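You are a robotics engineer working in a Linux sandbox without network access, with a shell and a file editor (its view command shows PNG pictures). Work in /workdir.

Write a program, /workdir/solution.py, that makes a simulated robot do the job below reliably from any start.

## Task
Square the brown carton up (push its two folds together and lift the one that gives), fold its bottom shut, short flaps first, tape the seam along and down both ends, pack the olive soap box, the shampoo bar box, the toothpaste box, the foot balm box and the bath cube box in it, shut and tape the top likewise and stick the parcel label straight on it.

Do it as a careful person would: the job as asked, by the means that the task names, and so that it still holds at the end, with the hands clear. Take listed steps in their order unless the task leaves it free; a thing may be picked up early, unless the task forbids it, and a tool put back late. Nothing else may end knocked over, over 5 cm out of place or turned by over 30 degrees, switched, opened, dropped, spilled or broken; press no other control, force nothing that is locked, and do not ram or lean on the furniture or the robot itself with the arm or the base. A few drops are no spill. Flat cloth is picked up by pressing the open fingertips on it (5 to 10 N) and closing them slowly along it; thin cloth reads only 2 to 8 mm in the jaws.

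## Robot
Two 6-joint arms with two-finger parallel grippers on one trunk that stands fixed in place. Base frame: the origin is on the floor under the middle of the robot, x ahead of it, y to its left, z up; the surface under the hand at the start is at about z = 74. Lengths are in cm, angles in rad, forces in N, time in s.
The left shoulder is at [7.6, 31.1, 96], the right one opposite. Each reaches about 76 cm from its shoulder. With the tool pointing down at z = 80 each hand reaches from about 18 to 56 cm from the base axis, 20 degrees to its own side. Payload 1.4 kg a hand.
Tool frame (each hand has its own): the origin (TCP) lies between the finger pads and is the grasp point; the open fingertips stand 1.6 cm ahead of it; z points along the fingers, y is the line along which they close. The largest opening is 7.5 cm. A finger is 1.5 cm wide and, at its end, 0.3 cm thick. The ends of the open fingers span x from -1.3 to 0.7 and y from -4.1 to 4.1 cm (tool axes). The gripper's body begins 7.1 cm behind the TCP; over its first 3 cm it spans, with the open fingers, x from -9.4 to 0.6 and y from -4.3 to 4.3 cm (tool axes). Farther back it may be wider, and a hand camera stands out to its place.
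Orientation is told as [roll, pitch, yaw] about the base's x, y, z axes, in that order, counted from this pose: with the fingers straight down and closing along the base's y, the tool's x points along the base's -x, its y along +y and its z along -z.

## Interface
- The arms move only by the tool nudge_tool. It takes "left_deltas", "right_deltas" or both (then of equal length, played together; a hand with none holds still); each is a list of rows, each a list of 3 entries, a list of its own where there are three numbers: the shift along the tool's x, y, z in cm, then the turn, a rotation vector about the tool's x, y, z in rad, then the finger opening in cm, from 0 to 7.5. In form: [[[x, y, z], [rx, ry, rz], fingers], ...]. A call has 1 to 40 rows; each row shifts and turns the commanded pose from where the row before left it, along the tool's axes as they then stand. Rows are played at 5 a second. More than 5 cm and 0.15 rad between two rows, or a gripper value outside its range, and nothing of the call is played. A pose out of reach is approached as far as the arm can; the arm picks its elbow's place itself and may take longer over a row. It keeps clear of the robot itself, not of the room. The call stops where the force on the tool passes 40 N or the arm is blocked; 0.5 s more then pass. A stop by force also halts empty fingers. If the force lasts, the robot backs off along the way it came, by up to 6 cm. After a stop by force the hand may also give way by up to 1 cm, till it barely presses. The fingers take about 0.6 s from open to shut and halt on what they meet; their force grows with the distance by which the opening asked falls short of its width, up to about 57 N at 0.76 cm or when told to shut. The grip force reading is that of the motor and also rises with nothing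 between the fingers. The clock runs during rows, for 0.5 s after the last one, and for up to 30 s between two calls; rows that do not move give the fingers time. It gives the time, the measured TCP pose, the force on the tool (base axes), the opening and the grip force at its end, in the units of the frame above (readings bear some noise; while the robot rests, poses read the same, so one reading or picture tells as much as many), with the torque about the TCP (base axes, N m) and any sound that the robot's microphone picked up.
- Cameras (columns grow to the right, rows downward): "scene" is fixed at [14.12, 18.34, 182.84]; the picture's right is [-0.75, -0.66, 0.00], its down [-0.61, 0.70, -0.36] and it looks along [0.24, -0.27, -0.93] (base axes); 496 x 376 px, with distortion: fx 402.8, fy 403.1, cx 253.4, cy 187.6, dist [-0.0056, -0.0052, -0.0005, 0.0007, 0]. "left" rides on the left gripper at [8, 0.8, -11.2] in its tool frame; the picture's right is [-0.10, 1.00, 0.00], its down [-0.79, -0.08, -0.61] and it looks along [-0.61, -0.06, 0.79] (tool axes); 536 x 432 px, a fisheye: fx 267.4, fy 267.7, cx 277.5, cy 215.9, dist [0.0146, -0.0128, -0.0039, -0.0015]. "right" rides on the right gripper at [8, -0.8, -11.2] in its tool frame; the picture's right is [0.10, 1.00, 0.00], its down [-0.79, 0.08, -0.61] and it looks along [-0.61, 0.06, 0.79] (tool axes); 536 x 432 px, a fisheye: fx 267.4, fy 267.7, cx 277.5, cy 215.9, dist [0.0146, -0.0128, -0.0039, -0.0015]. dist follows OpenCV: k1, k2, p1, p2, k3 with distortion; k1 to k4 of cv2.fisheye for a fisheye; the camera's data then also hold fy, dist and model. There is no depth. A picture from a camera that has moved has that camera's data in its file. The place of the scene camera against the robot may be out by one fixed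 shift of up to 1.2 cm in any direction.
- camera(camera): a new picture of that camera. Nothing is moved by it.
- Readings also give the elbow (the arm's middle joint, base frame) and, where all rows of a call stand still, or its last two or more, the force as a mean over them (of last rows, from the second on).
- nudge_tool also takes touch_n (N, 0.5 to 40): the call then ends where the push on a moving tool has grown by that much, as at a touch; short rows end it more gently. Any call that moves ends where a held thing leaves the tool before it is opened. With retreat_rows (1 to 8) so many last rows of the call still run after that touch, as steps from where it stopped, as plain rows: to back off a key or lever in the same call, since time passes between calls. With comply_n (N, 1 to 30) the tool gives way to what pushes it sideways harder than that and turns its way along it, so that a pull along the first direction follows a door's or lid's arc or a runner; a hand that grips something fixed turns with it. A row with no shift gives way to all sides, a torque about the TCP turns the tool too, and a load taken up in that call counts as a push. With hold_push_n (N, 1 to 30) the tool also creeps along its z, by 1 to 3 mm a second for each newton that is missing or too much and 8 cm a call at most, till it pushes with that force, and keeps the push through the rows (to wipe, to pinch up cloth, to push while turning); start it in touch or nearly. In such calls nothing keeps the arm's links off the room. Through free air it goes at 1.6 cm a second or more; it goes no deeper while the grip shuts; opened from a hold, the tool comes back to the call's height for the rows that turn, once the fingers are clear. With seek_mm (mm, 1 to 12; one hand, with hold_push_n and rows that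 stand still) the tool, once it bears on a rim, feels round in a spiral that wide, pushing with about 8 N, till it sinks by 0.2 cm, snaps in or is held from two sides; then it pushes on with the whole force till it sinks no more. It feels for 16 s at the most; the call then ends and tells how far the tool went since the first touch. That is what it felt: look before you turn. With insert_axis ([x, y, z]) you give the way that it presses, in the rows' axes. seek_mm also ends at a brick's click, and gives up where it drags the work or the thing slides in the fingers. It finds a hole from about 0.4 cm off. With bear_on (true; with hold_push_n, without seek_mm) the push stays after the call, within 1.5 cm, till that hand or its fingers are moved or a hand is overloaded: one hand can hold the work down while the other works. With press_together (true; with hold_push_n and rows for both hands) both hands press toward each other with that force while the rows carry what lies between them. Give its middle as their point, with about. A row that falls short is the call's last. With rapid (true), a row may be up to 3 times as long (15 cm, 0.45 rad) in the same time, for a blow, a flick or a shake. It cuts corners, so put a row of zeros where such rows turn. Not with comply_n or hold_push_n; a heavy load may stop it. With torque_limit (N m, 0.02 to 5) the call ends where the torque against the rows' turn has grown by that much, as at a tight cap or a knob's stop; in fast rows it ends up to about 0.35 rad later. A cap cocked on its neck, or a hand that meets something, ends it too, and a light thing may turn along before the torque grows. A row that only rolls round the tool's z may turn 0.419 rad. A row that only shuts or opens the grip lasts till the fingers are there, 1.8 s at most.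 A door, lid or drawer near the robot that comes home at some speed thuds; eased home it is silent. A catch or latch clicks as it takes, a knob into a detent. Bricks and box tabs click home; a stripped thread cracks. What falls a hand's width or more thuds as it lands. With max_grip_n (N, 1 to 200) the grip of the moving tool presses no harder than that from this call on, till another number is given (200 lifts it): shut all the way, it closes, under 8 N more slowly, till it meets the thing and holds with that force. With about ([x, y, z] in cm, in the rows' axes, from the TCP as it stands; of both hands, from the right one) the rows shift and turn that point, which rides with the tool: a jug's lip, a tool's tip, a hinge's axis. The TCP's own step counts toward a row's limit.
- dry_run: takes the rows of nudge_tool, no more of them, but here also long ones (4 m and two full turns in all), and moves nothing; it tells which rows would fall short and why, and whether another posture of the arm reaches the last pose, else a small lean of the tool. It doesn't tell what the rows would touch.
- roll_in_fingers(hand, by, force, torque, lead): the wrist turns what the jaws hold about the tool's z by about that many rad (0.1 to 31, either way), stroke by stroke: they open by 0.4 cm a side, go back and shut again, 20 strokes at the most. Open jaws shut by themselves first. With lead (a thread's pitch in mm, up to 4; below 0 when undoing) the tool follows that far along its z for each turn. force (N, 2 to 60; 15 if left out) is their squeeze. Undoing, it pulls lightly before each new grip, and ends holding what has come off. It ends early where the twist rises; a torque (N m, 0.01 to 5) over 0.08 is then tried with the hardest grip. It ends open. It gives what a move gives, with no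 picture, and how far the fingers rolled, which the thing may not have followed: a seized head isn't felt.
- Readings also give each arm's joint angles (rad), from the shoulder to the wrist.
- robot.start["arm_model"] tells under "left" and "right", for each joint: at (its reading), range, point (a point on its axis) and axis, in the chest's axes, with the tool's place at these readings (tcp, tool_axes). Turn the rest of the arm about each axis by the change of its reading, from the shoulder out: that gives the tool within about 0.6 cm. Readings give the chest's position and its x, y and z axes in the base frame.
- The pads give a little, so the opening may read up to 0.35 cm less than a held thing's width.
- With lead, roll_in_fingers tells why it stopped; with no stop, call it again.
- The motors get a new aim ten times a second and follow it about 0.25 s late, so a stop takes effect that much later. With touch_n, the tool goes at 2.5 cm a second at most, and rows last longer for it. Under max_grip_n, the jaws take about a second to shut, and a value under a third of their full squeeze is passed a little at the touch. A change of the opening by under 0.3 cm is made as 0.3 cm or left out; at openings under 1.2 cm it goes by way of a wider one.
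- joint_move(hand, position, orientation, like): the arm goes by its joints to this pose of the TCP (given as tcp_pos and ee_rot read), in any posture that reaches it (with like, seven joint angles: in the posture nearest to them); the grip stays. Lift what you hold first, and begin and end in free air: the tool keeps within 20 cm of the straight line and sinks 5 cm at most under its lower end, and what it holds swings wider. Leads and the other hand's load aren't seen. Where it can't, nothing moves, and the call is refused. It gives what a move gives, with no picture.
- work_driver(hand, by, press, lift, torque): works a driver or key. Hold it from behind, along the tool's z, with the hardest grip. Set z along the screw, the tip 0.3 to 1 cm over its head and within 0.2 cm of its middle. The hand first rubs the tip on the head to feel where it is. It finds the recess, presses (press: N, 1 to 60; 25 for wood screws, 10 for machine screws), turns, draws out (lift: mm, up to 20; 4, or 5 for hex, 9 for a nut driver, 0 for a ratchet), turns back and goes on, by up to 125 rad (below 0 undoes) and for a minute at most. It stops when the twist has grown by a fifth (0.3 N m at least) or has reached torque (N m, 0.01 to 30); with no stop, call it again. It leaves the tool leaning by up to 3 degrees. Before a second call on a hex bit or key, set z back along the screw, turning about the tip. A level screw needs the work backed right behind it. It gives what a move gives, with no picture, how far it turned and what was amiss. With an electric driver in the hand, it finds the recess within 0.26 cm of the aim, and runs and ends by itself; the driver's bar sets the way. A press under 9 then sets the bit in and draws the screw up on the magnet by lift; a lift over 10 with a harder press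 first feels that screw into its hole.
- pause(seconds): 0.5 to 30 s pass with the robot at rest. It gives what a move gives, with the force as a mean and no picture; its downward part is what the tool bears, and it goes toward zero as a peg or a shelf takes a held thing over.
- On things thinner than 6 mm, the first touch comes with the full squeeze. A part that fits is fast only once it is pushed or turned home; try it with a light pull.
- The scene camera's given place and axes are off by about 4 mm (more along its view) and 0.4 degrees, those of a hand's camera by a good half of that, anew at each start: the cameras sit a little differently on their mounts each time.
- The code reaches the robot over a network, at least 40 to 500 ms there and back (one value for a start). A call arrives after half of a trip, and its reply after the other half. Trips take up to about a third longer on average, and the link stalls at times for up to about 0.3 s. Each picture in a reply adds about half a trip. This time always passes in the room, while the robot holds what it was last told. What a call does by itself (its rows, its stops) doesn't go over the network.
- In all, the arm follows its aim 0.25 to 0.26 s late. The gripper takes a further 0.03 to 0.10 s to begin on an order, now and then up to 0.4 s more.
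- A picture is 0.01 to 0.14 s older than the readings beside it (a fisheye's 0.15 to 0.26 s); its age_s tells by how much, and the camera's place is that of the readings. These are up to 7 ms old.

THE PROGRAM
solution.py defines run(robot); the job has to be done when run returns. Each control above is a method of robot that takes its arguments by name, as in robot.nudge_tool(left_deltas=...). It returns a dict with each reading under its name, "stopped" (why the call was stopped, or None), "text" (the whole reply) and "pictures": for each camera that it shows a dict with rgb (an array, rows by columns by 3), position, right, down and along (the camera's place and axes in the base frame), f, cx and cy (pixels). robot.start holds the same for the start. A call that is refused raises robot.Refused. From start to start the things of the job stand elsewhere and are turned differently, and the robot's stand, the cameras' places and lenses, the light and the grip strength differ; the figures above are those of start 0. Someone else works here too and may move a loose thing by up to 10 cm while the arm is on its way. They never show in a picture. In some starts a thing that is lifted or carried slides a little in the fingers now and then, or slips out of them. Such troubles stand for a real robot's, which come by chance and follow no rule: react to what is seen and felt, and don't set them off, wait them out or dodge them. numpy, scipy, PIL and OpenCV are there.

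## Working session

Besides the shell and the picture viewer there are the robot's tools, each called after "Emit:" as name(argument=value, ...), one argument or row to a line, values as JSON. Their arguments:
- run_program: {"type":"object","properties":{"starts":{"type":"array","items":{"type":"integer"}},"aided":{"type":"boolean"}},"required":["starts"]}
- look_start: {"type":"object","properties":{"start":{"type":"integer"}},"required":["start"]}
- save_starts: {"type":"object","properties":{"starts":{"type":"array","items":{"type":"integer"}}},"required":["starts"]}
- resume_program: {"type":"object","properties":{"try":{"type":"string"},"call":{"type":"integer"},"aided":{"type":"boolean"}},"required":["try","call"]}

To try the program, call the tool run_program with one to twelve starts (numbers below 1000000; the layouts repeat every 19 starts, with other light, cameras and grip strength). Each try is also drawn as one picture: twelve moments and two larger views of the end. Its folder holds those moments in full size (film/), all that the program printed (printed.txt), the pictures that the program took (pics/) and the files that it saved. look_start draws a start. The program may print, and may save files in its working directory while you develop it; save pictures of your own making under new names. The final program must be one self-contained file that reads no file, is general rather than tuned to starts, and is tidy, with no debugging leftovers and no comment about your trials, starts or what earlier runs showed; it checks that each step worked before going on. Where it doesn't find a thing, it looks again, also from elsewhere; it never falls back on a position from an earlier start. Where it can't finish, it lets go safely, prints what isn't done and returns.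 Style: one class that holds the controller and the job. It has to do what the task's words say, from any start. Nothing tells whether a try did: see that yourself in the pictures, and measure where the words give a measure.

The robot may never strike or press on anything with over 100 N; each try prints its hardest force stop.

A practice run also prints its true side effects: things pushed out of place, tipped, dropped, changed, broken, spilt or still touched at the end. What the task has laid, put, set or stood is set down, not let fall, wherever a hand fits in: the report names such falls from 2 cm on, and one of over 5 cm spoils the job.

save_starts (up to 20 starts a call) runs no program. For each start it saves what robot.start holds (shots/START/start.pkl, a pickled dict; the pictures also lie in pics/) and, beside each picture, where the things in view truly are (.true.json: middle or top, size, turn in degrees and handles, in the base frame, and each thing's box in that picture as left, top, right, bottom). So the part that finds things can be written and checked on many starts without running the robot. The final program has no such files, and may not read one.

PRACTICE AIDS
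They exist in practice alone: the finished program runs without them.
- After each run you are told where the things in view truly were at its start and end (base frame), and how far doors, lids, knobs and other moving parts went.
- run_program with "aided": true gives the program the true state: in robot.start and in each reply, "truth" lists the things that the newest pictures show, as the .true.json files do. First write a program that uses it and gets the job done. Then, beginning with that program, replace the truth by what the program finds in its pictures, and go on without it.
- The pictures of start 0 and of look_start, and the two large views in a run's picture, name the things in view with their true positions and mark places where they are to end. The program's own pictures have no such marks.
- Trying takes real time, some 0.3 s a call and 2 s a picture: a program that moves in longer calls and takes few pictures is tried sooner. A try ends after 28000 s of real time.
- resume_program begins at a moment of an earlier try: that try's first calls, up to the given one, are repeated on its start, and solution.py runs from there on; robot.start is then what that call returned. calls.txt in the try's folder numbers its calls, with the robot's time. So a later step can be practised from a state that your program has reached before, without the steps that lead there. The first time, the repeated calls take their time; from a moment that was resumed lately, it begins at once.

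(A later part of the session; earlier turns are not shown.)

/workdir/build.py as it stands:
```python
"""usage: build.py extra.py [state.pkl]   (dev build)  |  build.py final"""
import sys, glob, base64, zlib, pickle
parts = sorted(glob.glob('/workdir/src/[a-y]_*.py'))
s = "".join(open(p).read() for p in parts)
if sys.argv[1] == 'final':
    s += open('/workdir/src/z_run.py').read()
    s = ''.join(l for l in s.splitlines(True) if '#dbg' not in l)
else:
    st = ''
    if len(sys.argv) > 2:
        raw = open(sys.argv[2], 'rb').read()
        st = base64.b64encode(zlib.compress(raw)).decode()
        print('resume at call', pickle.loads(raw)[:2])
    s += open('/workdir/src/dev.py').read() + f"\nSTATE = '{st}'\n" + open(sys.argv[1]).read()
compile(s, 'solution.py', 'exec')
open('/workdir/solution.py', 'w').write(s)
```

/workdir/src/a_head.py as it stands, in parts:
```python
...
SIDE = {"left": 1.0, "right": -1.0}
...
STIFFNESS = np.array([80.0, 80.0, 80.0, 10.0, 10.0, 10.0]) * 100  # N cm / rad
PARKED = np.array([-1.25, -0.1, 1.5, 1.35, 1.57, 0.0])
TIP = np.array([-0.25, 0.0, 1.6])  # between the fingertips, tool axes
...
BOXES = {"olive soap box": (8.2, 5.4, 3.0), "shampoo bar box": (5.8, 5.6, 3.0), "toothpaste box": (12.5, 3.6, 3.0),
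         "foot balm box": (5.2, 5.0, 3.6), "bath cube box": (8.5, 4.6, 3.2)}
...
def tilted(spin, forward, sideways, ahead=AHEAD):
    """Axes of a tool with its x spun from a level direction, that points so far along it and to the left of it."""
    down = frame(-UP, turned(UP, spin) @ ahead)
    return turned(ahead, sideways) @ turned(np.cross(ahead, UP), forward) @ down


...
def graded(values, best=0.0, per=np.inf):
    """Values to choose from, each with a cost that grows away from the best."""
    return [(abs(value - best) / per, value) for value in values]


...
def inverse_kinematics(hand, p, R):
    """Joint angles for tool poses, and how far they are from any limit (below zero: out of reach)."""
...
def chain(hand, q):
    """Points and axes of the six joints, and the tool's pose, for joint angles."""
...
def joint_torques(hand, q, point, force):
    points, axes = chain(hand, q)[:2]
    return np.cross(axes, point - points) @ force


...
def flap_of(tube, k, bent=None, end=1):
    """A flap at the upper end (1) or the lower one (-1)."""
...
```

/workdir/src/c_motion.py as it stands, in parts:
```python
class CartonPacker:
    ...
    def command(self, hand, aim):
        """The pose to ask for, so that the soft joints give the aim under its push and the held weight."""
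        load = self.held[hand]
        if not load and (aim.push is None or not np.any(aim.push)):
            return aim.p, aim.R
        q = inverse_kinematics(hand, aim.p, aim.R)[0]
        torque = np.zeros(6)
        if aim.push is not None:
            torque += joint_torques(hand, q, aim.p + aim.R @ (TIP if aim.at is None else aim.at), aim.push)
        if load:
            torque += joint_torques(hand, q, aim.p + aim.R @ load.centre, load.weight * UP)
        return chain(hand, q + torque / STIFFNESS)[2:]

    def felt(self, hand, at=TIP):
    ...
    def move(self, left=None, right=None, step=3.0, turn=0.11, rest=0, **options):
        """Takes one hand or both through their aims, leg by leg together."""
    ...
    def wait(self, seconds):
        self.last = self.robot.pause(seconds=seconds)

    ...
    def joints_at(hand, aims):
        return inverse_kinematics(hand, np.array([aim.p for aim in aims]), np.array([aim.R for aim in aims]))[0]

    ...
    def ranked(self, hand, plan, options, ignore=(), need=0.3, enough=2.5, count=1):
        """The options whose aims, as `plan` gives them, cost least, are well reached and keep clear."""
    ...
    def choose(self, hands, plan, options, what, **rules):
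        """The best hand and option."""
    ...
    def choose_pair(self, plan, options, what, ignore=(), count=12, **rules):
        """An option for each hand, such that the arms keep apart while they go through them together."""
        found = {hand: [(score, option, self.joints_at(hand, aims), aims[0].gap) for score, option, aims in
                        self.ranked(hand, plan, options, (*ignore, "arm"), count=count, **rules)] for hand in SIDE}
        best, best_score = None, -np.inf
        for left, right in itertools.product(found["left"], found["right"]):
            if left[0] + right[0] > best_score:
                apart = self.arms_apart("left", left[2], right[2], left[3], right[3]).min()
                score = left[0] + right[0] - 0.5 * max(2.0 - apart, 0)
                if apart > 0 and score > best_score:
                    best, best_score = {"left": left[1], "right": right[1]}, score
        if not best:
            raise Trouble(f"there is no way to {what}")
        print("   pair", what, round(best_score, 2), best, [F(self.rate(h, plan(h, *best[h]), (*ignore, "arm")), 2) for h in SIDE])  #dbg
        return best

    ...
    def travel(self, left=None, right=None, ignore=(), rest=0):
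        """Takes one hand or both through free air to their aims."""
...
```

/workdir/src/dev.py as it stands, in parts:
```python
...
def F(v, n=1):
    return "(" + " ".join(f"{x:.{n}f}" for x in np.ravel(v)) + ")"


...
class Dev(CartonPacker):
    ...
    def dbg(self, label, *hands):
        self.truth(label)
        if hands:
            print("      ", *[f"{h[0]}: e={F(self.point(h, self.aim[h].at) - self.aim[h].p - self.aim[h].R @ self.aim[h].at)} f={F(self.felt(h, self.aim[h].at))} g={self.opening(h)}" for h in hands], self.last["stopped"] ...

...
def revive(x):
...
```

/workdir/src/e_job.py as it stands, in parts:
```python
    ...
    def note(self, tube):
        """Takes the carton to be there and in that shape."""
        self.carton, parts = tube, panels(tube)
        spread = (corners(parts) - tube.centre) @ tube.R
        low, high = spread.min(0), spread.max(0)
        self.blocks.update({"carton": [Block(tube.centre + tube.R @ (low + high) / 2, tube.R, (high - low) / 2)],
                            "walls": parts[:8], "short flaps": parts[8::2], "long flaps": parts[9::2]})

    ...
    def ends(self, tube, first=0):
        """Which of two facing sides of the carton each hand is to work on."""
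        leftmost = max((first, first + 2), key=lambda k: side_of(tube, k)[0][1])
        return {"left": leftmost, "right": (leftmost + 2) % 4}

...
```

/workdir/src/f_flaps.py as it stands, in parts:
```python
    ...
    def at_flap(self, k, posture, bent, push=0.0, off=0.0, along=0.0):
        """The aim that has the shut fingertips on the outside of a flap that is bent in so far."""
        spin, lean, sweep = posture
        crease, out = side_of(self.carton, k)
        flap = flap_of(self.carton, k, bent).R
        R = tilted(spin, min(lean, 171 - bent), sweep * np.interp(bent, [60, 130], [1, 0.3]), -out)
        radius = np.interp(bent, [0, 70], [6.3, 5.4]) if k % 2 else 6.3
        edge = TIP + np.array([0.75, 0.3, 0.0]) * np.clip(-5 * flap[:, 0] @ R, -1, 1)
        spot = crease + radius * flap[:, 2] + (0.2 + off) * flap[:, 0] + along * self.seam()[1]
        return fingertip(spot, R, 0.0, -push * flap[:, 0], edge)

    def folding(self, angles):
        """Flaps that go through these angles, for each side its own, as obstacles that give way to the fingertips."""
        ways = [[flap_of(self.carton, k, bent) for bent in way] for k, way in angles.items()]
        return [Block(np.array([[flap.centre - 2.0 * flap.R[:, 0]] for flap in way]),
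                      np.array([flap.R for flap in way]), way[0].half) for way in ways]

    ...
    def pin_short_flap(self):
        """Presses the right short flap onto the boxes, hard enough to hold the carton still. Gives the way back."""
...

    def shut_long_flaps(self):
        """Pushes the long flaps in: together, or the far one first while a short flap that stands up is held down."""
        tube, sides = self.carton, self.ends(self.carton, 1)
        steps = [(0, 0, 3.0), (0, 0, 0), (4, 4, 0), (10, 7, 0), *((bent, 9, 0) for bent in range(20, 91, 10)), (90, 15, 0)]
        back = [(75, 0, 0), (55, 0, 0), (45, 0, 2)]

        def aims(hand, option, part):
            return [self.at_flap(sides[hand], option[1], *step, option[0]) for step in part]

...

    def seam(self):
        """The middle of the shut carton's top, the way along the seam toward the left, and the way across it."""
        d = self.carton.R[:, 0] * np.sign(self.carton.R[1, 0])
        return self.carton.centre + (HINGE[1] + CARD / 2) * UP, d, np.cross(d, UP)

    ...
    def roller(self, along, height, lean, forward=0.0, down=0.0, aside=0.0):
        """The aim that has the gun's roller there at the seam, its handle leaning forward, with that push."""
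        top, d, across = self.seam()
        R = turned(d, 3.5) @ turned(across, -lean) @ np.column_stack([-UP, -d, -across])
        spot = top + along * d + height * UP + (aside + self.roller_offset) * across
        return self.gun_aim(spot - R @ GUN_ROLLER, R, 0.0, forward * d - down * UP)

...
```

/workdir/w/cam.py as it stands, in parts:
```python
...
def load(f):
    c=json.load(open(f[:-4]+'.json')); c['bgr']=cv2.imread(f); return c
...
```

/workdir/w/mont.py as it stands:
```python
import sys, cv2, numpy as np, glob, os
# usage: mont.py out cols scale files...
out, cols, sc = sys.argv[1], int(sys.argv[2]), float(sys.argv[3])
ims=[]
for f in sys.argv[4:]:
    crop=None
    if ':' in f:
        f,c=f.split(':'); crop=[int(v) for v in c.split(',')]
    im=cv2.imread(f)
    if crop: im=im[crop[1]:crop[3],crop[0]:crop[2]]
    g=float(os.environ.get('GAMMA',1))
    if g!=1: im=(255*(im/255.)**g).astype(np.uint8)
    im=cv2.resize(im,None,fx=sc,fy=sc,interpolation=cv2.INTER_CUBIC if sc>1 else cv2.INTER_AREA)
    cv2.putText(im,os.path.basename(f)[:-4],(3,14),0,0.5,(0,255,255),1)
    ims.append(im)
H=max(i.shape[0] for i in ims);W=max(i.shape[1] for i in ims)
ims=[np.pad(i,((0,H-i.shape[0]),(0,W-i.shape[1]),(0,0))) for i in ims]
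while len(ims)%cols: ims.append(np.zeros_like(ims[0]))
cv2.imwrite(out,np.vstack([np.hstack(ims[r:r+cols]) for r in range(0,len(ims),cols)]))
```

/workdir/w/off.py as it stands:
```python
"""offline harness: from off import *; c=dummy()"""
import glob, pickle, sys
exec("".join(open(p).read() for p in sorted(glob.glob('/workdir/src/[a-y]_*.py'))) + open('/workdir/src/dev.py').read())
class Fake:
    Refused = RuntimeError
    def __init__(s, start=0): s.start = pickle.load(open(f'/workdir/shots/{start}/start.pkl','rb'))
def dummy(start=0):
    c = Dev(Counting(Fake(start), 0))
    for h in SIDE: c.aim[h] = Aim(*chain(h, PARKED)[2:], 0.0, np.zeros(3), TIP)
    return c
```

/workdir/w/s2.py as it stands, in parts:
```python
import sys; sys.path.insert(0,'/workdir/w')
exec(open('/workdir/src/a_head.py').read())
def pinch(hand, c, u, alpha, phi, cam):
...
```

```bash
cd /workdir; python3 - <<'E'
import re
p='src/f_flaps.py'; s=open(p).read()
s=s.replace("""        R = tilted(spin, min(lean, 171 - bent), sweep * np.interp(bent, [60, 130], [1, 0.3]), -out)
        radius = np.interp(bent, [0, 70], [6.3, 5.4]) if k % 2 else 6.3
""","""        lean = min(lean, np.interp(bent, [20, 90], [70, 30]) if k % 2 else 171 - bent)
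        R = tilted(spin, lean, sweep * np.interp(bent, [60, 130], [1, 0.3]), -out)
        radius = np.interp(bent, [0, 70], [6.2, 5.6]) if k % 2 else 6.3
""")
a=s.index("    def shut_long_flaps(self):"); b=s.index("    def seam(self):")
s=s[:a]+'''    def steadiness(self, hand, k, along, posture):
        """How firmly the fingertips keep their place on a long flap that they push, in N/cm, without friction."""
        aim, flap = self.at_flap(k, posture, 25, 0, 0, along), flap_of(self.carton, k, 25).R
        q = inverse_kinematics(hand, aim.p, aim.R)[0]
        levers = joint_torques(hand, q, aim.p + aim.R @ aim.at, flap[:, [2, 0]])
        stiffness = np.linalg.pinv(levers.T @ (levers / STIFFNESS[:, None]))
        return np.linalg.eigvalsh(stiffness + 1.25 * np.array([[0, 1], [1, 0]]))[0]

    def shut_long_flaps(self):
        """Pushes the long flaps in: together, or the far one first while a short flap that stands up is held down."""
        tube, sides = self.carton, self.ends(self.carton, 1)
        steps = [(0, 0, 3.0), (0, 0, 0), (4, 4, 0), (10, 7, 0), *((bent, 8.5, 0) for bent in range(20, 91, 10)), (90, 15, 0)]
        back = [(75, 0, 0), (55, 0, 0), (45, 0, 2)]

        def aims(hand, option, part):
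            return [self.at_flap(sides[hand], option[1], *step, option[0]) for step in part]

        def plan(hand, *option):
            return aims(hand, option, steps[:1] + steps[1::2])

        def push(hands, alongs):
            self.blocks["long flaps"] = self.folding({sides[hand]: [0] + [s[0] for s in steps[1::2]] for hand in hands})
            postures = choices(graded(range(0, 360, 30)), graded((40, 50, 60, 70)), graded(range(-45, 46, 15), 0, 150))
            options = {hand: sorted((cost + 1.5 * max(1.8 - self.steadiness(hand, sides[hand], *option), 0), option)
                                    for cost, option in choices(alongs, postures)) for hand in hands}
            rules = dict(ignore=("carton", "walls", "short flaps", *BOXES), enough=2.0)
            try:
                if len(hands) == 2:
                    chosen = self.choose_pair(plan, options, "fold the long flaps", need=1.0, count=30, **rules)
                else:
                    chosen = dict([self.choose(hands, plan, options[hands[0]], "fold a long flap", **rules)])
            finally:
                self.note(self.carton)
            print("      steadiness", [F(self.steadiness(h, sides[h], *o), 2) for h, o in chosen.items()])  #dbg
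            self.travel(**{hand: aims(hand, option, steps[:1]) for hand, option in chosen.items()})
            for part in (steps[1:6], steps[6:9], steps[9:]):
                self.move(**{hand: aims(hand, option, part) for hand, option in chosen.items()}, step=1.5)
                self.dbg("pushed", *chosen)  #dbg
            return chosen

        if tube.shut:
            away = self.pin_short_flap()
            chosen = push(["left"], graded((-4, -2, 0, 2), -4, 10))
            self.note(tube._replace(flaps=tuple(0 if k == sides["right"] else 90 for k in range(4))))
            self.move(right=away, step=2.5)
            chosen.update(push(["right"], graded((-4, -2, 0), chosen["left"][0], 10)))
        else:
            chosen = push(SIDE, graded((0,)))
        self.wait(2)
        self.move(**{hand: aims(hand, option, back) for hand, option in chosen.items()}, step=2.0)
        self.note(tube._replace(flaps=(90, 50, 90, 50)))

'''+s[b:]
open(p,'w').write(s)
p='src/c_motion.py'; s=open(p).read()
s=s.replace('''        """An option for each hand, such that the arms keep apart while they go through them together."""
        found = {hand: [(score, option, self.joints_at(hand, aims), aims[0].gap) for score, option, aims in
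                        self.ranked(hand, plan, options, (*ignore, "arm"), count=count, **rules)] for hand in SIDE}
''','''        """An option for each hand, such that the arms keep apart while they go through them together."""
        options = options if isinstance(options, dict) else dict.fromkeys(SIDE, options)
        found = {hand: [(score, option, self.joints_at(hand, aims), aims[0].gap) for score, option, aims in
                        self.ranked(hand, plan, options[hand], (*ignore, "arm"), count=count, **rules)] for hand in SIDE}
''')
open(p,'w').write(s)
E
python3 build.py w/e35.py runs/062_start17/state_swung2.pkl && time python3 w/dry.py 2>&1 | grep -v "^  R\|^      [lr]:" | tail -30
```

```text
resume at call (246, 'swung2')
   choose hold the short flap down [(np.float64(-0.62), 'right', (0, -20, 0))]
       r: e=(0.0 -0.0 -0.0) f=(0.0 0.0 -22.0) g=0 
   choose fold a long flap [(np.float64(-1.37), 'left', (2, (0, 60, 30)))]
      steadiness ['(1.42)']
       l: e=(0.0 0.0 0.0) f=(-3.7 -6.4 -4.3) g=0 
       l: e=(0.0 0.0 0.0) f=(-2.1 -3.7 -7.4) g=0 
       l: e=(0.0 0.0 -0.0) f=(0.0 -0.0 -15.0) g=0 
   !! arms apart (cmd, aim) (1.5 1.1)
   choose fold a long flap [(-0.2, 'right', (0, (90, 70, 0)))]
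      steadiness ['(1.94)']
       r: e=(-0.0 0.0 0.0) f=(3.7 6.4 -4.3) g=0 
       r: e=(0.0 0.0 0.0) f=(2.1 3.7 -7.4) g=0 
       r: e=(-0.0 0.0 0.0) f=(-0.0 -0.0 -15.0) g=0 
  see carton (40.0 -6.4 79.3) yaw -30 shear 90 flaps (90 50 90 50) | expected (40.0 -6.4 79.3) -30 90
== longs2
   choose take the tape gun [(-0.93, 'right', (14,))]
       r: e=(-0.0 0.0 -0.0) f=(-0.0 -0.0 0.0) g=0 
  see carton (40.0 -6.4 79.3) yaw -30 shear 90 flaps (90 50 90 50) | expected (40.0 -6.4 79.3) -30 90
== gun2
   choose hold the flaps down [(-0.0, 'left', (30,))]
       l: e=(-0.0 0.0 0.0) f=(0.0 -0.0 -16.0) g=5.6 
       l: e=(0.0 0.0 0.0) f=(0.0 -0.0 -16.0) g=0 
== taped2
  see carton (40.0 -6.4 79.3) yaw -30 shear 90 flaps (90 90 90 90) | expected (40.0 -6.4 79.3) -30 90
== back2
calls 60 time 123
real	0m5.300s
user	0m5.304s
sys	0m0.128s
```

Emit:
resume_program(
  try="062_start17",
  call=246,
  aided=true,
)

```text
start 17: the program crashed; ended at 614 s after 14 calls; force stops 0; side effects: kit carton back top is still touched; kit carton front top is still touched; shampoo bar box was let fall 2 cm into its place; picture: runs/066_start17/film.png
truly, at the start (base frame, cm): brown carton middle [44.0, -7.0, 74.2], turned -90.0 degrees; olive soap box middle [37.2, 25.6, 75.5], turned -82.0 degrees; brown carton inside top [39.5, -7.0, 82.3], turned -90.0 degrees; shampoo bar box middle [47.0, 14.9, 75.5], turned 52.0 degrees; toothpaste box middle [51.0, 26.6, 75.5], turned 82.0 degrees; foot balm box middle [61.7, 2.4, 75.8], turned -160.0 degrees; bath cube box middle [64.6, 19.1, 75.6], turned -110.0 degrees; parcel label middle [66.0, -35.0, 81.5], turned -90.0 degrees; brown carton front bottom flap middle [34.9, -7.0, 74.2], turned to 0.0 degrees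 (shut 90.0, open 0.0); brown carton left bottom flap middle [35.3, -3.5, 74.8], turned to 0.0 degrees (shut 90.0, open 0.0); brown carton back bottom flap middle [34.9, -23.0, 75.1], turned to 0.0 degrees (shut 90.0, open 0.0); brown carton left wall middle [44.0, -3.5, 74.8], turned to 2.0 degrees (shut 90.0, open 0.0); brown carton back wall middle [44.0, -23.0, 75.1], turned to 178.0 degrees (shut 90.0, open 0.0); brown carton front top flap middle [53.1, -7.0, 74.2], turned to 0.0 degrees (shut 90.0, open 0.0); brown carton left top flap middle [52.7, -3.5, 74.8], turned to 0.0 degrees (shut 90.0, open 0.0); brown carton back top flap middle [53.1, -23.0, 75.1], turned to 0.0 degrees (shut 90.0, open 0.0)
truly, at the end (base frame, cm): brown carton middle [38.9, 2.6, 79.2], turned -29.0 degrees; olive soap box middle [38.1, -0.6, 76.3], turned -28.0 degrees; brown carton inside top [34.7, -4.9, 75.6], turned -29.0 degrees; shampoo bar box middle [44.7, -4.4, 76.5], turned -28.0 degrees; toothpaste box middle [40.9, -0.8, 79.4], turned 152.0 degrees; foot balm box middle [40.9, -10.8, 77.6], turned -116.0 degrees; bath cube box middle [35.4, -5.8, 77.2], turned 156.0 degrees; parcel label middle [66.0, -35.0, 81.5], turned -90.0 degrees; brown carton front top flap middle [39.0, 2.8, 88.3], turned to 11.3 degrees (shut 90.0, open 0.0); brown carton back top flap middle [32.1, -11.0, 90.0], turned to 1.2 degrees (shut 90.0, open 0.0); brown carton back wall middle [31.6, -11.9, 80.9], turned to 92.2 degrees (shut 90.0, open 0.0); brown carton right top flap middle [42.5, -8.0, 86.3], turned to 67.2 degrees (shut 90.0, open 0.0); brown carton back bottom flap middle [33.3, -8.8, 75.5], turned to 90.0 degrees (shut 90.0, open 0.0); brown carton right wall middle [45.5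, -10.2, 80.1], turned to 87.8 degrees (shut 90.0, open 0.0); brown carton right bottom flap middle [41.6, -8.8, 75.4], turned to 89.8 degrees (shut 90.0, open 0.0); brown carton left top flap middle [28.8, -0.4, 84.3], turned to 95.6 degrees (shut 90.0, open 0.0)
truly, parts that move: brown carton front bottom flap turns from 90 (shut) to 0 (open) degrees: 0 at the start, 0 to 90.2 on the way, 90 at the end; brown carton left bottom flap turns from 90 (shut) to 0 (open) degrees: 0 at the start, 0 to 89.8 on the way, 89.8 at the end; brown carton back bottom flap turns from 90 (shut) to 0 (open) degrees: 0 at the start, 0 to 90.2 on the way, 90 at the end; brown carton left wall turns from 90 (shut) to 0 (open) degrees: 2 at the start, 2 to 87.6 on the way, 87.6 at the end; brown carton back wall turns from 90 (shut) to 0 (open) degrees: 178 at the start, 92.2 to 178 on the way, 92.2 at the end; brown carton front top flap turns from 90 (shut) to 0 (open) degrees: 0 at the start, -1.5 to 12.3 on the way, 11.3 at the end; brown carton left top flap turns from 90 (shut) to 0 (open) degrees: 0 at the start, 0 to 96.1 on the way, 95.6 at the end; brown carton back top flap turns from 90 (shut) to 0 (open) degrees: 0 at the start, -0.3 to 1.4 on the way, 1.2 at the end
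   choose hold the short flap down [(np.float64(-0.62), 'right', (0, -20, 0))]
  T248 pinned wall=88 bbf=90 fbf=90 ftf=1 rbf=90 rtf=112 ([44.1, 0.7, 79.2], -30.0, 90) 
       r: e=(-1.3 -0.6 -1.4) f=(-0.7 -0.2 -17.9) g=0.0 
   choose fold a long flap [(np.float64(-1.37), 'left', (2, (0, 60, 30)))]
      steadiness ['(1.42)']
  T250 pushed wall=88 bbf=90 ftf=12 ltf=96 rbf=90 rtf=112 ([40.2, -0.1, 79.2], -18.0, 90) 
       l: e=(-0.7 0.2 -1.7) f=(-0.7 -7.9 -2.2) g=0.0 
  T251 pushed wall=88 bbf=90 fbf=90 ftf=2 rbf=90 rtf=112 ([37.6, -1.3, 79.2], -10.0, 90) 
       l: e=(-1.3 2.2 -4.4) f=(-0.6 -6.9 -1.6) g=0.0 
  T252 pushed wall=88 bbf=90 ftf=2 ltf=96 rbf=90 rtf=112 ([37.6, -1.3, 79.2], -10.0, 90) 
       l: e=(-1.2 3.4 -1.7) f=(0.8 -8.4 -19.2) g=0.0 
   !! arms apart (cmd, aim) (1.5 1.1)
   choose fold a long flap [(-0.2, 'right', (0, (90, 70, 0)))]
      steadiness ['(1.94)']
  T255 pushed wall=88 bbf=90 btf=1 fbf=90 ftf=12 lbf=90 ltf=96 rtf=67 ([37.8, 1.4, 78.9], -5.0, 71) 
       r: e=(2.7 -2.1 -0.2) f=(2.0 12.7 -5.8) g=0.0 
  T256 pushed wall=88 bbf=90 btf=1 fbf=90 ftf=2 lbf=90 ltf=96 rtf=67 ([37.1, 2.6, 79.2], 2.0, 83) 
       r: e=(3.9 -4.2 -1.3) f=(-3.0 10.5 -4.9) g=0.0 
  T257 pushed wall=88 bbf=90 btf=1 fbf=90 ftf=-2 lbf=90 ltf=96 rtf=67 ([36.9, 3.0, 79.2], -1.0, 90) 
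       r: e=(2.3 -5.4 -0.5) f=(0.8 11.8 -22.9) g=0.0 
  see carton (34.9 -4.6 79.3) yaw -29 shear 90 flaps (67 11 96 1) | expected (40.0 -6.4 79.3) -30 90
Traceback (most recent call last):
  File "solution.py", line 1371, in run
    c.shut_long_flaps(); c.see_carton(); assert min(c.carton.flaps) > 35
                                                ^^^^^^^^^^^^^^^^^^^^^^^^
AssertionError
```

```bash
cd /workdir; python3 - <<'E'
p='src/f_flaps.py'; s=open(p).read()
s=s.replace('chosen = push(["left"], graded((-4, -2, 0, 2), -4, 10))','chosen = push(["left"], graded((-5, -3.5), -5, 5))')
s=s.replace('chosen.update(push(["right"], graded((-4, -2, 0), chosen["left"][0], 10)))','chosen.update(push(["right"], graded((-5, -3.5, -2), chosen["left"][0], 5)))')
s=s.replace("(90, 15, 0)]","(90, 21, 0)]")
s=s.replace("graded((40, 50, 60, 70)), graded(range(-45, 46, 15), 0, 150))","graded((40, 50, 60, 70)), graded(range(-60, 61, 15), 0, 150))")
s=s.replace("postures = choices(graded(range(0, 360, 30)), graded((40","postures = choices(graded(range(0, 360, 20)), graded((40")
open(p,'w').write(s)
E
python3 build.py w/e35.py runs/062_start17/state_swung2.pkl && time python3 w/dry.py 2>&1 | grep -v "^  R\|^      [lr]:" | head -14
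```

```text
resume at call (246, 'swung2')
   choose hold the short flap down [(np.float64(-0.62), 'right', (0, -20, 0))]
       r: e=(0.0 -0.0 -0.0) f=(0.0 0.0 -22.0) g=0 
   choose fold a long flap [(np.float64(-1.97), 'left', (-3.5, (320, 60, 45)))]
      steadiness ['(0.94)']
       l: e=(0.0 0.0 -0.0) f=(-3.7 -6.4 -4.3) g=0 
       l: e=(0.0 0.0 0.0) f=(-2.1 -3.7 -7.4) g=0 
       l: e=(0.0 0.0 0.0) f=(0.0 -0.0 -21.0) g=0 
   choose fold a long flap [(-0.0, 'right', (-3.5, (80, 70, 0)))]
      steadiness ['(2.09)']
       r: e=(-0.0 -0.0 0.0) f=(3.7 6.4 -4.2) g=0 
       r: e=(0.0 0.0 0.0) f=(2.1 3.7 -7.4) g=0 
       r: e=(-0.0 0.0 -0.0) f=(0.0 0.0 -21.0) g=0 
  see carton (40.0 -6.4 79.3) yaw -30 shear 90 flaps (90 50 90 50) | expected (40.0 -6.4 79.3) -30 90
== longs2
real	0m6.613s
user	0m6.524s
sys	0m0.169s
```

Emit:
resume_program(
  try="062_start17",
  call=246,
  aided=true,
)

```text
start 17: the program crashed; ended at 616 s after 14 calls; force stops 0; side effects: shampoo bar box was let fall 2 cm into its place; picture: runs/067_start17/film.png
truly, at the start (base frame, cm): brown carton middle [44.0, -7.0, 74.2], turned -90.0 degrees; olive soap box middle [37.2, 25.6, 75.5], turned -82.0 degrees; brown carton inside top [39.5, -7.0, 82.3], turned -90.0 degrees; shampoo bar box middle [47.0, 14.9, 75.5], turned 52.0 degrees; toothpaste box middle [51.0, 26.6, 75.5], turned 82.0 degrees; foot balm box middle [61.7, 2.4, 75.8], turned -160.0 degrees; bath cube box middle [64.6, 19.1, 75.6], turned -110.0 degrees; parcel label middle [66.0, -35.0, 81.5], turned -90.0 degrees; brown carton front bottom flap middle [34.9, -7.0, 74.2], turned to 0.0 degrees (shut 90.0, open 0.0); brown carton left bottom flap middle [35.3, -3.5, 74.8], turned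 to 0.0 degrees (shut 90.0, open 0.0); brown carton back bottom flap middle [34.9, -23.0, 75.1], turned to 0.0 degrees (shut 90.0, open 0.0); brown carton left wall middle [44.0, -3.5, 74.8], turned to 2.0 degrees (shut 90.0, open 0.0); brown carton back wall middle [44.0, -23.0, 75.1], turned to 178.0 degrees (shut 90.0, open 0.0); brown carton front top flap middle [53.1, -7.0, 74.2], turned to 0.0 degrees (shut 90.0, open 0.0); brown carton left top flap middle [52.7, -3.5, 74.8], turned to 0.0 degrees (shut 90.0, open 0.0); brown carton back top flap middle [53.1, -23.0, 75.1], turned to 0.0 degrees (shut 90.0, open 0.0)
truly, at the end (base frame, cm): brown carton middle [44.1, 0.6, 79.2], turned -29.0 degrees; olive soap box middle [42.5, -4.2, 76.1], turned -28.0 degrees; shampoo bar box middle [49.1, -7.5, 76.2], turned -26.0 degrees; toothpaste box middle [44.6, -5.8, 79.2], turned 150.0 degrees; foot balm box middle [45.7, -14.2, 76.5], turned -120.0 degrees; bath cube box middle [39.2, -10.1, 76.3], turned 151.0 degrees; parcel label middle [66.0, -35.0, 81.5], turned -90.0 degrees; brown carton front top flap middle [42.6, -2.1, 87.0], turned to 47.7 degrees (shut 90.0, open 0.0); brown carton back top flap middle [37.3, -13.0, 88.2], turned to 18.1 degrees (shut 90.0, open 0.0); brown carton right top flap middle [47.0, -10.6, 84.1], turned to 88.1 degrees (shut 90.0, open 0.0); brown carton left top flap middle [33.8, -2.9, 83.5], turned to 96.1 degrees (shut 90.0, open 0.0); brown carton right wall middle [50.6, -12.4, 79.2], turned to 87.6 degrees (shut 90.0, open 0.0); brown carton front bottom flap middle [42.1, -3.0, 74.2], turned to 90.0 degrees (shut 90.0, open 0.0); brown carton back wall middle [36.7, -14.1, 79.2], turned to 92.4 degrees (shut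 90.0, open 0.0); brown carton right bottom flap middle [47.0, -10.6, 74.5], turned to 89.7 degrees (shut 90.0, open 0.0); brown carton left wall middle [30.2, -1.1, 79.2], turned to 87.6 degrees (shut 90.0, open 0.0)
truly, parts that move: brown carton front bottom flap turns from 90 (shut) to 0 (open) degrees: 0 at the start, 0 to 90.2 on the way, 90 at the end; brown carton left bottom flap turns from 90 (shut) to 0 (open) degrees: 0 at the start, 0 to 0 on the way, 0 at the end; brown carton back bottom flap turns from 90 (shut) to 0 (open) degrees: 0 at the start, 0 to 90.2 on the way, 90.1 at the end; brown carton left wall turns from 90 (shut) to 0 (open) degrees: 2 at the start, 2 to 87.6 on the way, 87.6 at the end; brown carton back wall turns from 90 (shut) to 0 (open) degrees: 178 at the start, 92.4 to 178 on the way, 92.4 at the end; brown carton front top flap turns from 90 (shut) to 0 (open) degrees: 0 at the start, 0 to 80.9 on the way, 47.7 at the end; brown carton left top flap turns from 90 (shut) to 0 (open) degrees: 0 at the start, 0 to 96.1 on the way, 96.1 at the end; brown carton back top flap turns from 90 (shut) to 0 (open) degrees: 0 at the start, -0.3 to 37.6 on the way, 18.1 at the end
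   choose hold the short flap down [(np.float64(-0.62), 'right', (0, -20, 0))]
  T248 pinned wall=88 bbf=90 fbf=90 ftf=1 rbf=90 rtf=112 ([44.1, 0.7, 79.2], -30.0, 90) 
       r: e=(-1.3 -0.5 -1.4) f=(-0.8 -0.3 -17.7) g=0.0 
   choose fold a long flap [(np.float64(-1.97), 'left', (-3.5, (320, 60, 45)))]
      steadiness ['(0.94)']
  T250 pushed wall=88 bbf=90 ftf=35 ltf=96 rbf=90 rtf=112 ([44.1, 0.7, 79.2], -30.0, 90) 
       l: e=(-0.3 -0.0 -0.7) f=(-3.0 -6.1 -3.1) g=0.0 
  T251 pushed wall=88 bbf=90 ftf=66 ltf=96 rbf=90 rtf=112 ([44.1, 0.7, 79.2], -30.0, 90) 
       l: e=(-0.3 0.1 -1.2) f=(-1.7 -3.1 -5.2) g=0.0 
  T252 pushed wall=88 bbf=90 ftf=80 ltf=96 rbf=90 rtf=110 ([44.1, 0.6, 79.2], -29.0, 90) 
       l: e=(0.0 0.0 -0.0) f=(0.0 0.0 0.0) g=0.0 stopped in row 12 (left hand): the arm was blocked; the commanded pose is now the measured one
   choose fold a long flap [(-0.0, 'right', (-3.5, (40, 60, 0)))]
      steadiness ['(1.82)']
  T255 pushed wall=88 btf=3 fbf=90 ftf=81 ltf=96 rbf=90 rtf=89 ([44.1, 0.6, 79.2], -29.0, 90) 
       r: e=(2.2 1.0 4.1) f=(-5.3 -2.6 -9.1) g=0.0 
  T256 pushed wall=88 btf=19 fbf=90 ftf=81 ltf=96 rbf=90 rtf=89 ([44.1, 0.6, 79.2], -29.0, 90) 
       r: e=(2.6 0.8 4.3) f=(0.4 4.5 -12.5) g=0.0 
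  T257 pushed wall=88 btf=38 fbf=90 ftf=81 ltf=96 rbf=90 rtf=89 ([44.1, 0.6, 79.2], -29.0, 90) 
       r: e=(3.4 1.4 4.1) f=(2.0 4.0 -26.7) g=0.0 
  see carton (40.1 -6.6 79.3) yaw -29 shear 90 flaps (88 48 96 18) | expected (40.0 -6.4 79.3) -30 90
Traceback (most recent call last):
  File "solution.py", line 1371, in run
    c.shut_long_flaps(); c.see_carton(); assert min(c.carton.flaps) > 35
                                                ^^^^^^^^^^^^^^^^^^^^^^^^
AssertionError
```

```bash
cd /workdir; ls runs/067_start17/film; tail -16 runs/067_start17/calls.txt | cut -c1-400; python3 w/mont.py w/m.png 3 1.6 runs/067_start17/film/00*:130,20,400,300 runs/067_start17/film/05*:130,20,400,300 runs/067_start17/film/06*:130,20,400,300 runs/067_start17/film/08*:130,20,400,300 runs/067_start17/film/09*:130,20,400,300 runs/067_start17/film/11*:130,20,400,300
```

```text
00_578s.png
01_578s.png
02_578s.png
03_578s.png
04_578s.png
05_610s.png
06_610s.png
07_616s.png
08_616s.png
09_616s.png
10_616s.png
11_616s.png
245 577.9 s nudge_tool
246 578.0 s camera
247 580.1 s nudge_tool
248 583.6 s nudge_tool
249 589.7 s nudge_tool
250 592.1 s nudge_tool
251 593.7 s nudge_tool
252 597.2 s nudge_tool
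253 599.4 s nudge_tool
254 604.1 s nudge_tool
255 605.9 s nudge_tool
256 607.5 s nudge_tool
257 610.3 s nudge_tool
258 612.8 s pause
259 615.8 s nudge_tool
260 615.9 s camera[ WARN:0@0.029] global loadsave.cpp:275 findDecoder imread_('runs/067_start17/film/00*'): can't open/read file: check file path/integrity
Traceback (most recent call last):
  File "/workdir/w/mont.py", line 10, in <module>
    if crop: im=im[crop[1]:crop[3],crop[0]:crop[2]]
                ~~^^^^^^^^^^^^^^^^^^^^^^^^^^^^^^^^^
TypeError: 'NoneType' object is not subscriptable
```

View /workdir/w/m.png

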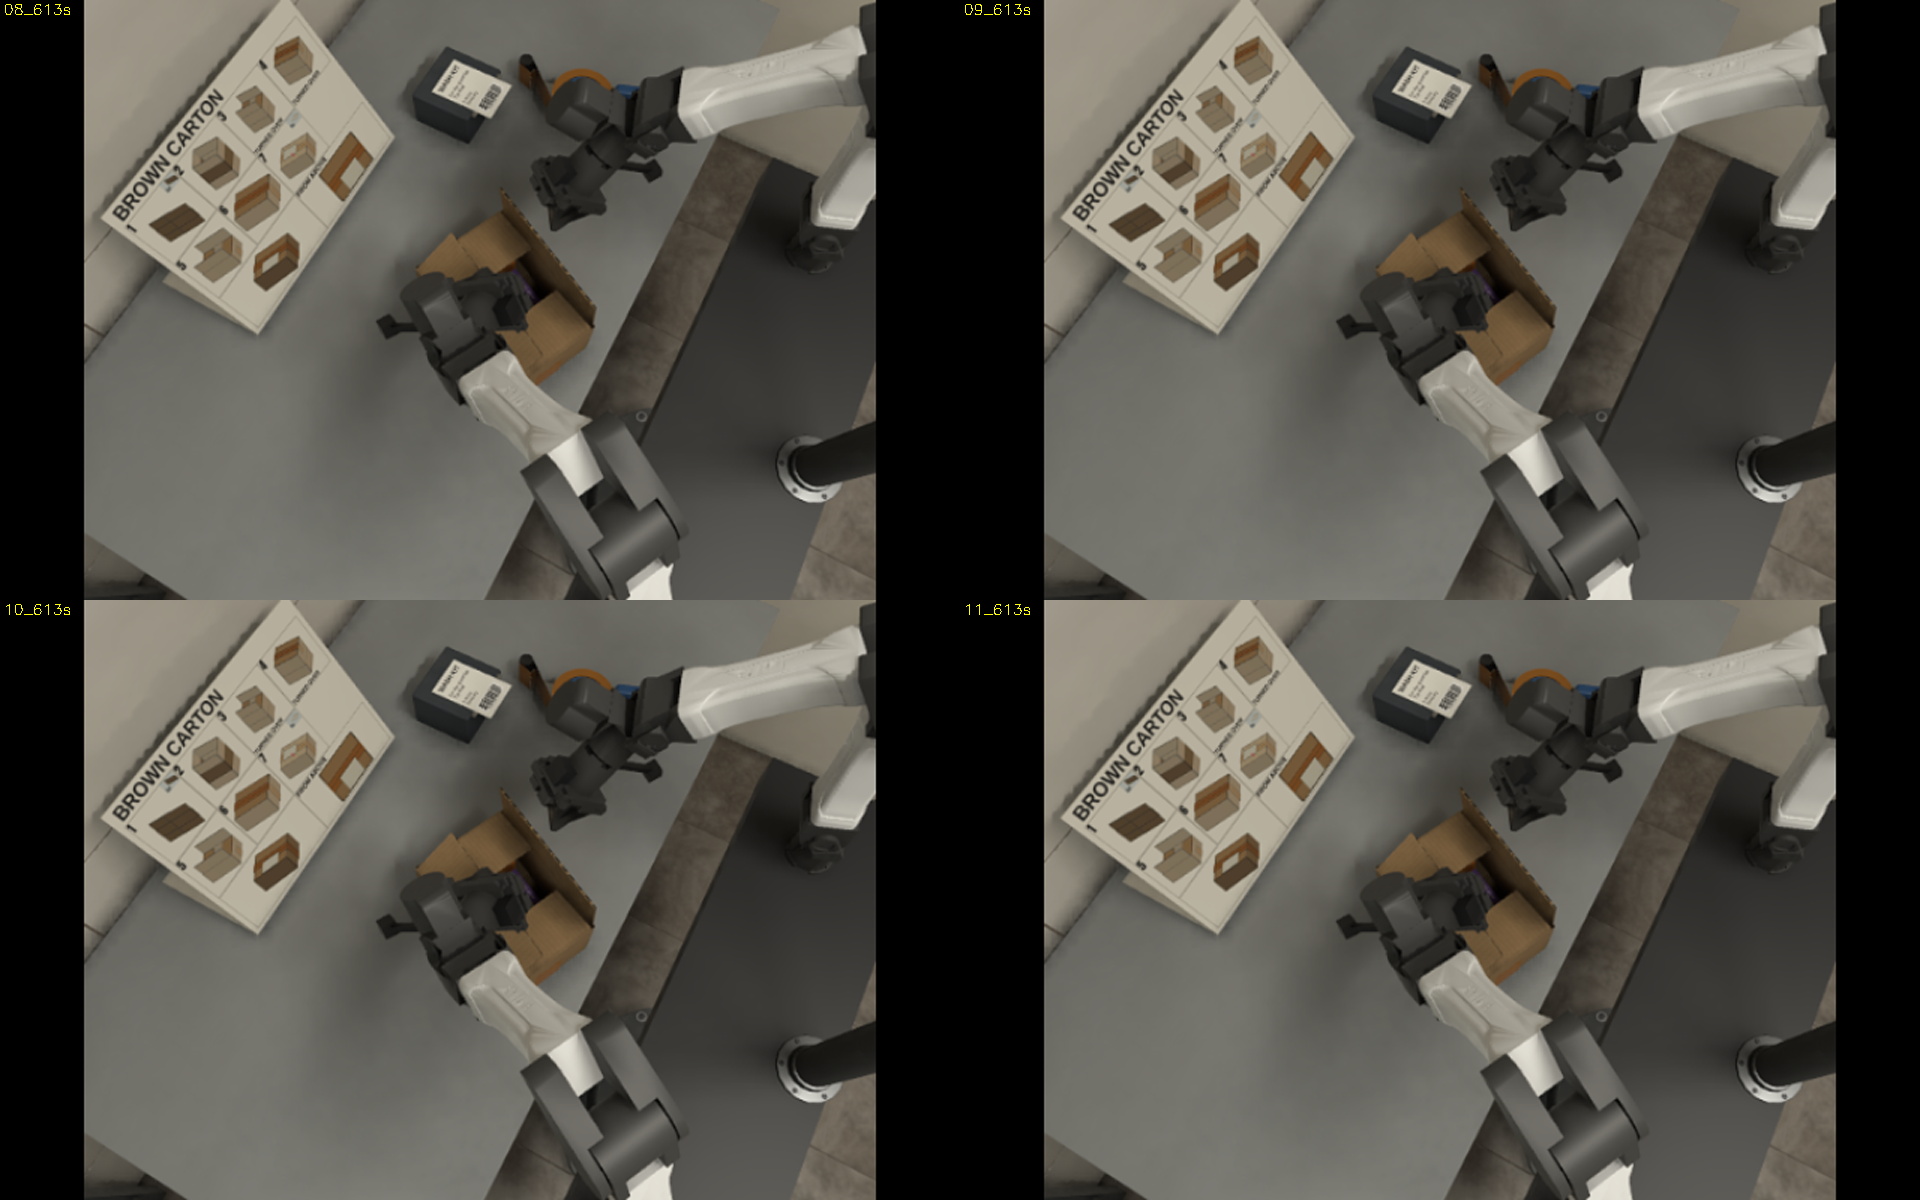

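```bash
cd /workdir; cat w/mont.py; sed -i 's/^import \(.*\)$/import glob, \1/' w/mont.py; sed -i 's/cv2.imread(\([a-z]*\))/cv2.imread(sorted(glob.glob(\1))[0])/' w/mont.py; python3 w/mont.py w/m.png 2 2.0 "runs/067_start17/film/05*:130,20,400,300" "runs/067_start17/film/11*:130,20,400,300"
```

```text
import sys, cv2, numpy as np, glob, os
# usage: mont.py out cols scale files...
out, cols, sc = sys.argv[1], int(sys.argv[2]), float(sys.argv[3])
ims=[]
for f in sys.argv[4:]:
    crop=None
    if ':' in f:
        f,c=f.split(':'); crop=[int(v) for v in c.split(',')]
    im=cv2.imread(f)
    if crop: im=im[crop[1]:crop[3],crop[0]:crop[2]]
    g=float(os.environ.get('GAMMA',1))
    if g!=1: im=(255*(im/255.)**g).astype(np.uint8)
    im=cv2.resize(im,None,fx=sc,fy=sc,interpolation=cv2.INTER_CUBIC if sc>1 else cv2.INTER_AREA)
    cv2.putText(im,os.path.basename(f)[:-4],(3,14),0,0.5,(0,255,255),1)
    ims.append(im)
H=max(i.shape[0] for i in ims);W=max(i.shape[1] for i in ims)
ims=[np.pad(i,((0,H-i.shape[0]),(0,W-i.shape[1]),(0,0))) for i in ims]
while len(ims)%cols: ims.append(np.zeros_like(ims[0]))
cv2.imwrite(out,np.vstack([np.hstack(ims[r:r+cols]) for r in range(0,len(ims),cols)]))
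```

View /workdir/w/m.png

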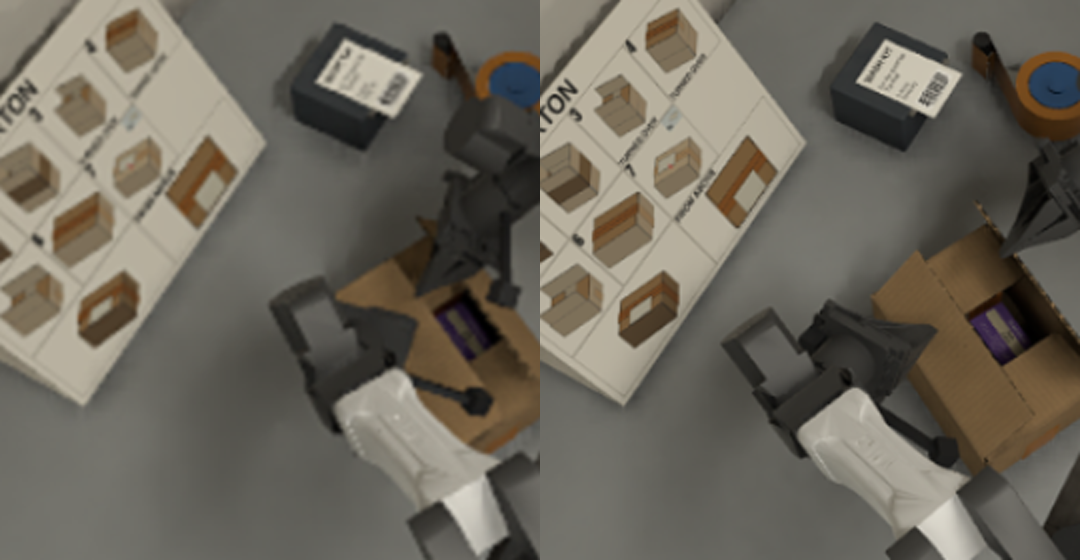

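```bash
cd /workdir; python3 - <<'E'
p='src/f_flaps.py'; s=open(p).read()
a=s.index("    def steadiness("); b=s.index("    def shut_long_flaps(self):")
s=s[:a]+'''    def slipperiness(self, hand, k, along, posture):
        """How readily the fingertips slide on a long flap that they push, for the way the arm gives."""
        aim, flap = self.at_flap(k, posture, 15, 0, 0, along), flap_of(self.carton, k, 15).R
        q = inverse_kinematics(hand, aim.p, aim.R)[0]
        levers = joint_torques(hand, q, aim.p + aim.R @ aim.at, flap[:, [2, 0]])
        give = levers.T @ (levers / STIFFNESS[:, None])
        steadiness = np.linalg.eigvalsh(np.linalg.pinv(give) + 1.25 * np.array([[0, 1], [1, 0]]))[0]
        return max(1.8 - steadiness, 0) + 5 * abs(give[0, 1])

'''+s[b:]
s=s.replace("cost + 1.5 * max(1.8 - self.steadiness(hand, sides[hand], *option), 0)","cost + self.slipperiness(hand, sides[hand], *option)")
s=s.replace('"      steadiness", [F(self.steadiness(h,','"      slip", [F(self.slipperiness(h,')
s=s.replace("graded((40, 50, 60, 70)), graded(range(-60","graded(range(40, 81, 10)), graded(range(-60")
s=s.replace("np.interp(bent, [20, 90], [70, 30])","np.interp(bent, [10, 90], [80, 25])")
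s=s.replace("radius = np.interp(bent, [0, 70], [6.2, 5.6]) if k % 2 else 6.3","radius = 5.6 if k % 2 else 6.3")
s=s.replace("(4, 4, 0), (10, 7, 0), *((bent, 8.5, 0) for bent in range(20, 91, 10)), (90, 21, 0)]","(6, 2, 0), (12, 5, 0), *((bent, 8.5, 0) for bent in range(20, 91, 10)), (90, 16, 0)]")
s=s.replace("""            self.travel(**{hand: aims(hand, option, steps[:1]) for hand, option in chosen.items()})
            for part""","""            print("      lead", [F(np.linalg.norm(self.command(h, aims(h, o, steps[-1:])[0])[0] - aims(h, o, steps[-1:])[0].p)) for h, o in chosen.items()])  #dbg
            self.travel(**{hand: aims(hand, option, steps[:1]) for hand, option in chosen.items()})
            for part""")
s=s.replace("for part in (steps[1:6], steps[6:9], steps[9:]):","for part in (steps[1:4], steps[4:6], steps[6:9], steps[9:]):")
open(p,'w').write(s)
E
python3 build.py w/e35.py runs/062_start17/state_swung2.pkl && time python3 w/dry.py 2>&1 | grep -v "^  R\|^      [lr]:" | head -18
```

```text
resume at call (246, 'swung2')
   choose hold the short flap down [(np.float64(-0.62), 'right', (0, -20, 0))]
       r: e=(0.0 -0.0 -0.0) f=(0.0 0.0 -22.0) g=0 
   choose fold a long flap [(np.float64(-1.85), 'left', (-3.5, (320, 50, 60)))]
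      slip ['(1.15)']
      lead ['(12.2)']
       l: e=(0.0 0.0 -0.0) f=(-2.4 -4.2 -1.0) g=0 
       l: e=(-0.0 0.0 -0.0) f=(-3.7 -6.4 -4.3) g=0 
       l: e=(0.0 0.0 0.0) f=(-2.1 -3.7 -7.4) g=0 
       l: e=(0.0 0.0 0.0) f=(0.0 -0.0 -16.0) g=0 
   choose fold a long flap [(np.float64(-0.02), 'right', (-3.5, (60, 70, 0)))]
      slip ['(0.02)']
      lead ['(7.9)']
       r: e=(-0.0 0.0 0.0) f=(2.4 4.2 -1.0) g=0 
       r: e=(0.0 0.0 -0.0) f=(3.7 6.4 -4.3) g=0 
       r: e=(-0.0 0.0 -0.0) f=(2.1 3.7 -7.4) g=0 
       r: e=(0.0 0.0 -0.0) f=(0.0 0.0 -16.0) g=0 
  see carton (40.0 -6.4 79.3) yaw -30 shear 90 flaps (90 50 90 50) | expected (40.0 -6.4 79.3) -30 90
== longs2
real	0m8.538s
user	0m8.161s
sys	0m0.236s
```

```bash
cd /workdir; python3 - <<'E'
p='src/c_motion.py'; s=open(p).read()
s=s.replace("""        return chain(hand, q + torque / STIFFNESS)[2:]
""","""        lead = np.linalg.norm(chain(hand, q + torque / STIFFNESS)[2] - aim.p)
        return chain(hand, q + torque / STIFFNESS * min(1.0, MOST_LEAD / max(lead, 1.0)))[2:]
""")
open(p,'w').write(s)
p='src/a_head.py'; s=open(p).read()
s=s.replace("PARKED =","MOST_LEAD = 11.0  # how far a command may lie beyond the tool before the arm counts as blocked\nPARKED =")
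open(p,'w').write(s)
E
cat > w/s14.py <<'E'
from off import *
n,name,state,last=pickle.load(open('/workdir/runs/057_start17/state_gun.pkl','rb'))
c=dummy(17); c.__dict__.update(revive(state)); c.last=last; c.roller_offset=0
MOST_LEAD=99
for s in ((-13,-5,-5,7),(-3.5,1.2,-5,1.5,12),(3,1.2,20,1.5,10),(9,1.2,50,1,7.5),(13,-5,50,-5,1)):
    a=c.roller(*s); print(s, np.linalg.norm(c.command("right",a)[0]-a.p))
E
cd w; python3 s14.py; cd ..; python3 build.py w/e35.py runs/062_start17/state_swung2.pkl
```

```text
(-13, -5, -5, 7) 6.211943476032114
(-3.5, 1.2, -5, 1.5, 12) 4.563806981490909
(3, 1.2, 20, 1.5, 10) 5.4083712678886755
(9, 1.2, 50, 1, 7.5) 1.7768161600879964
(13, -5, 50, -5, 1) 3.3417861076909787
resume at call (246, 'swung2')
```

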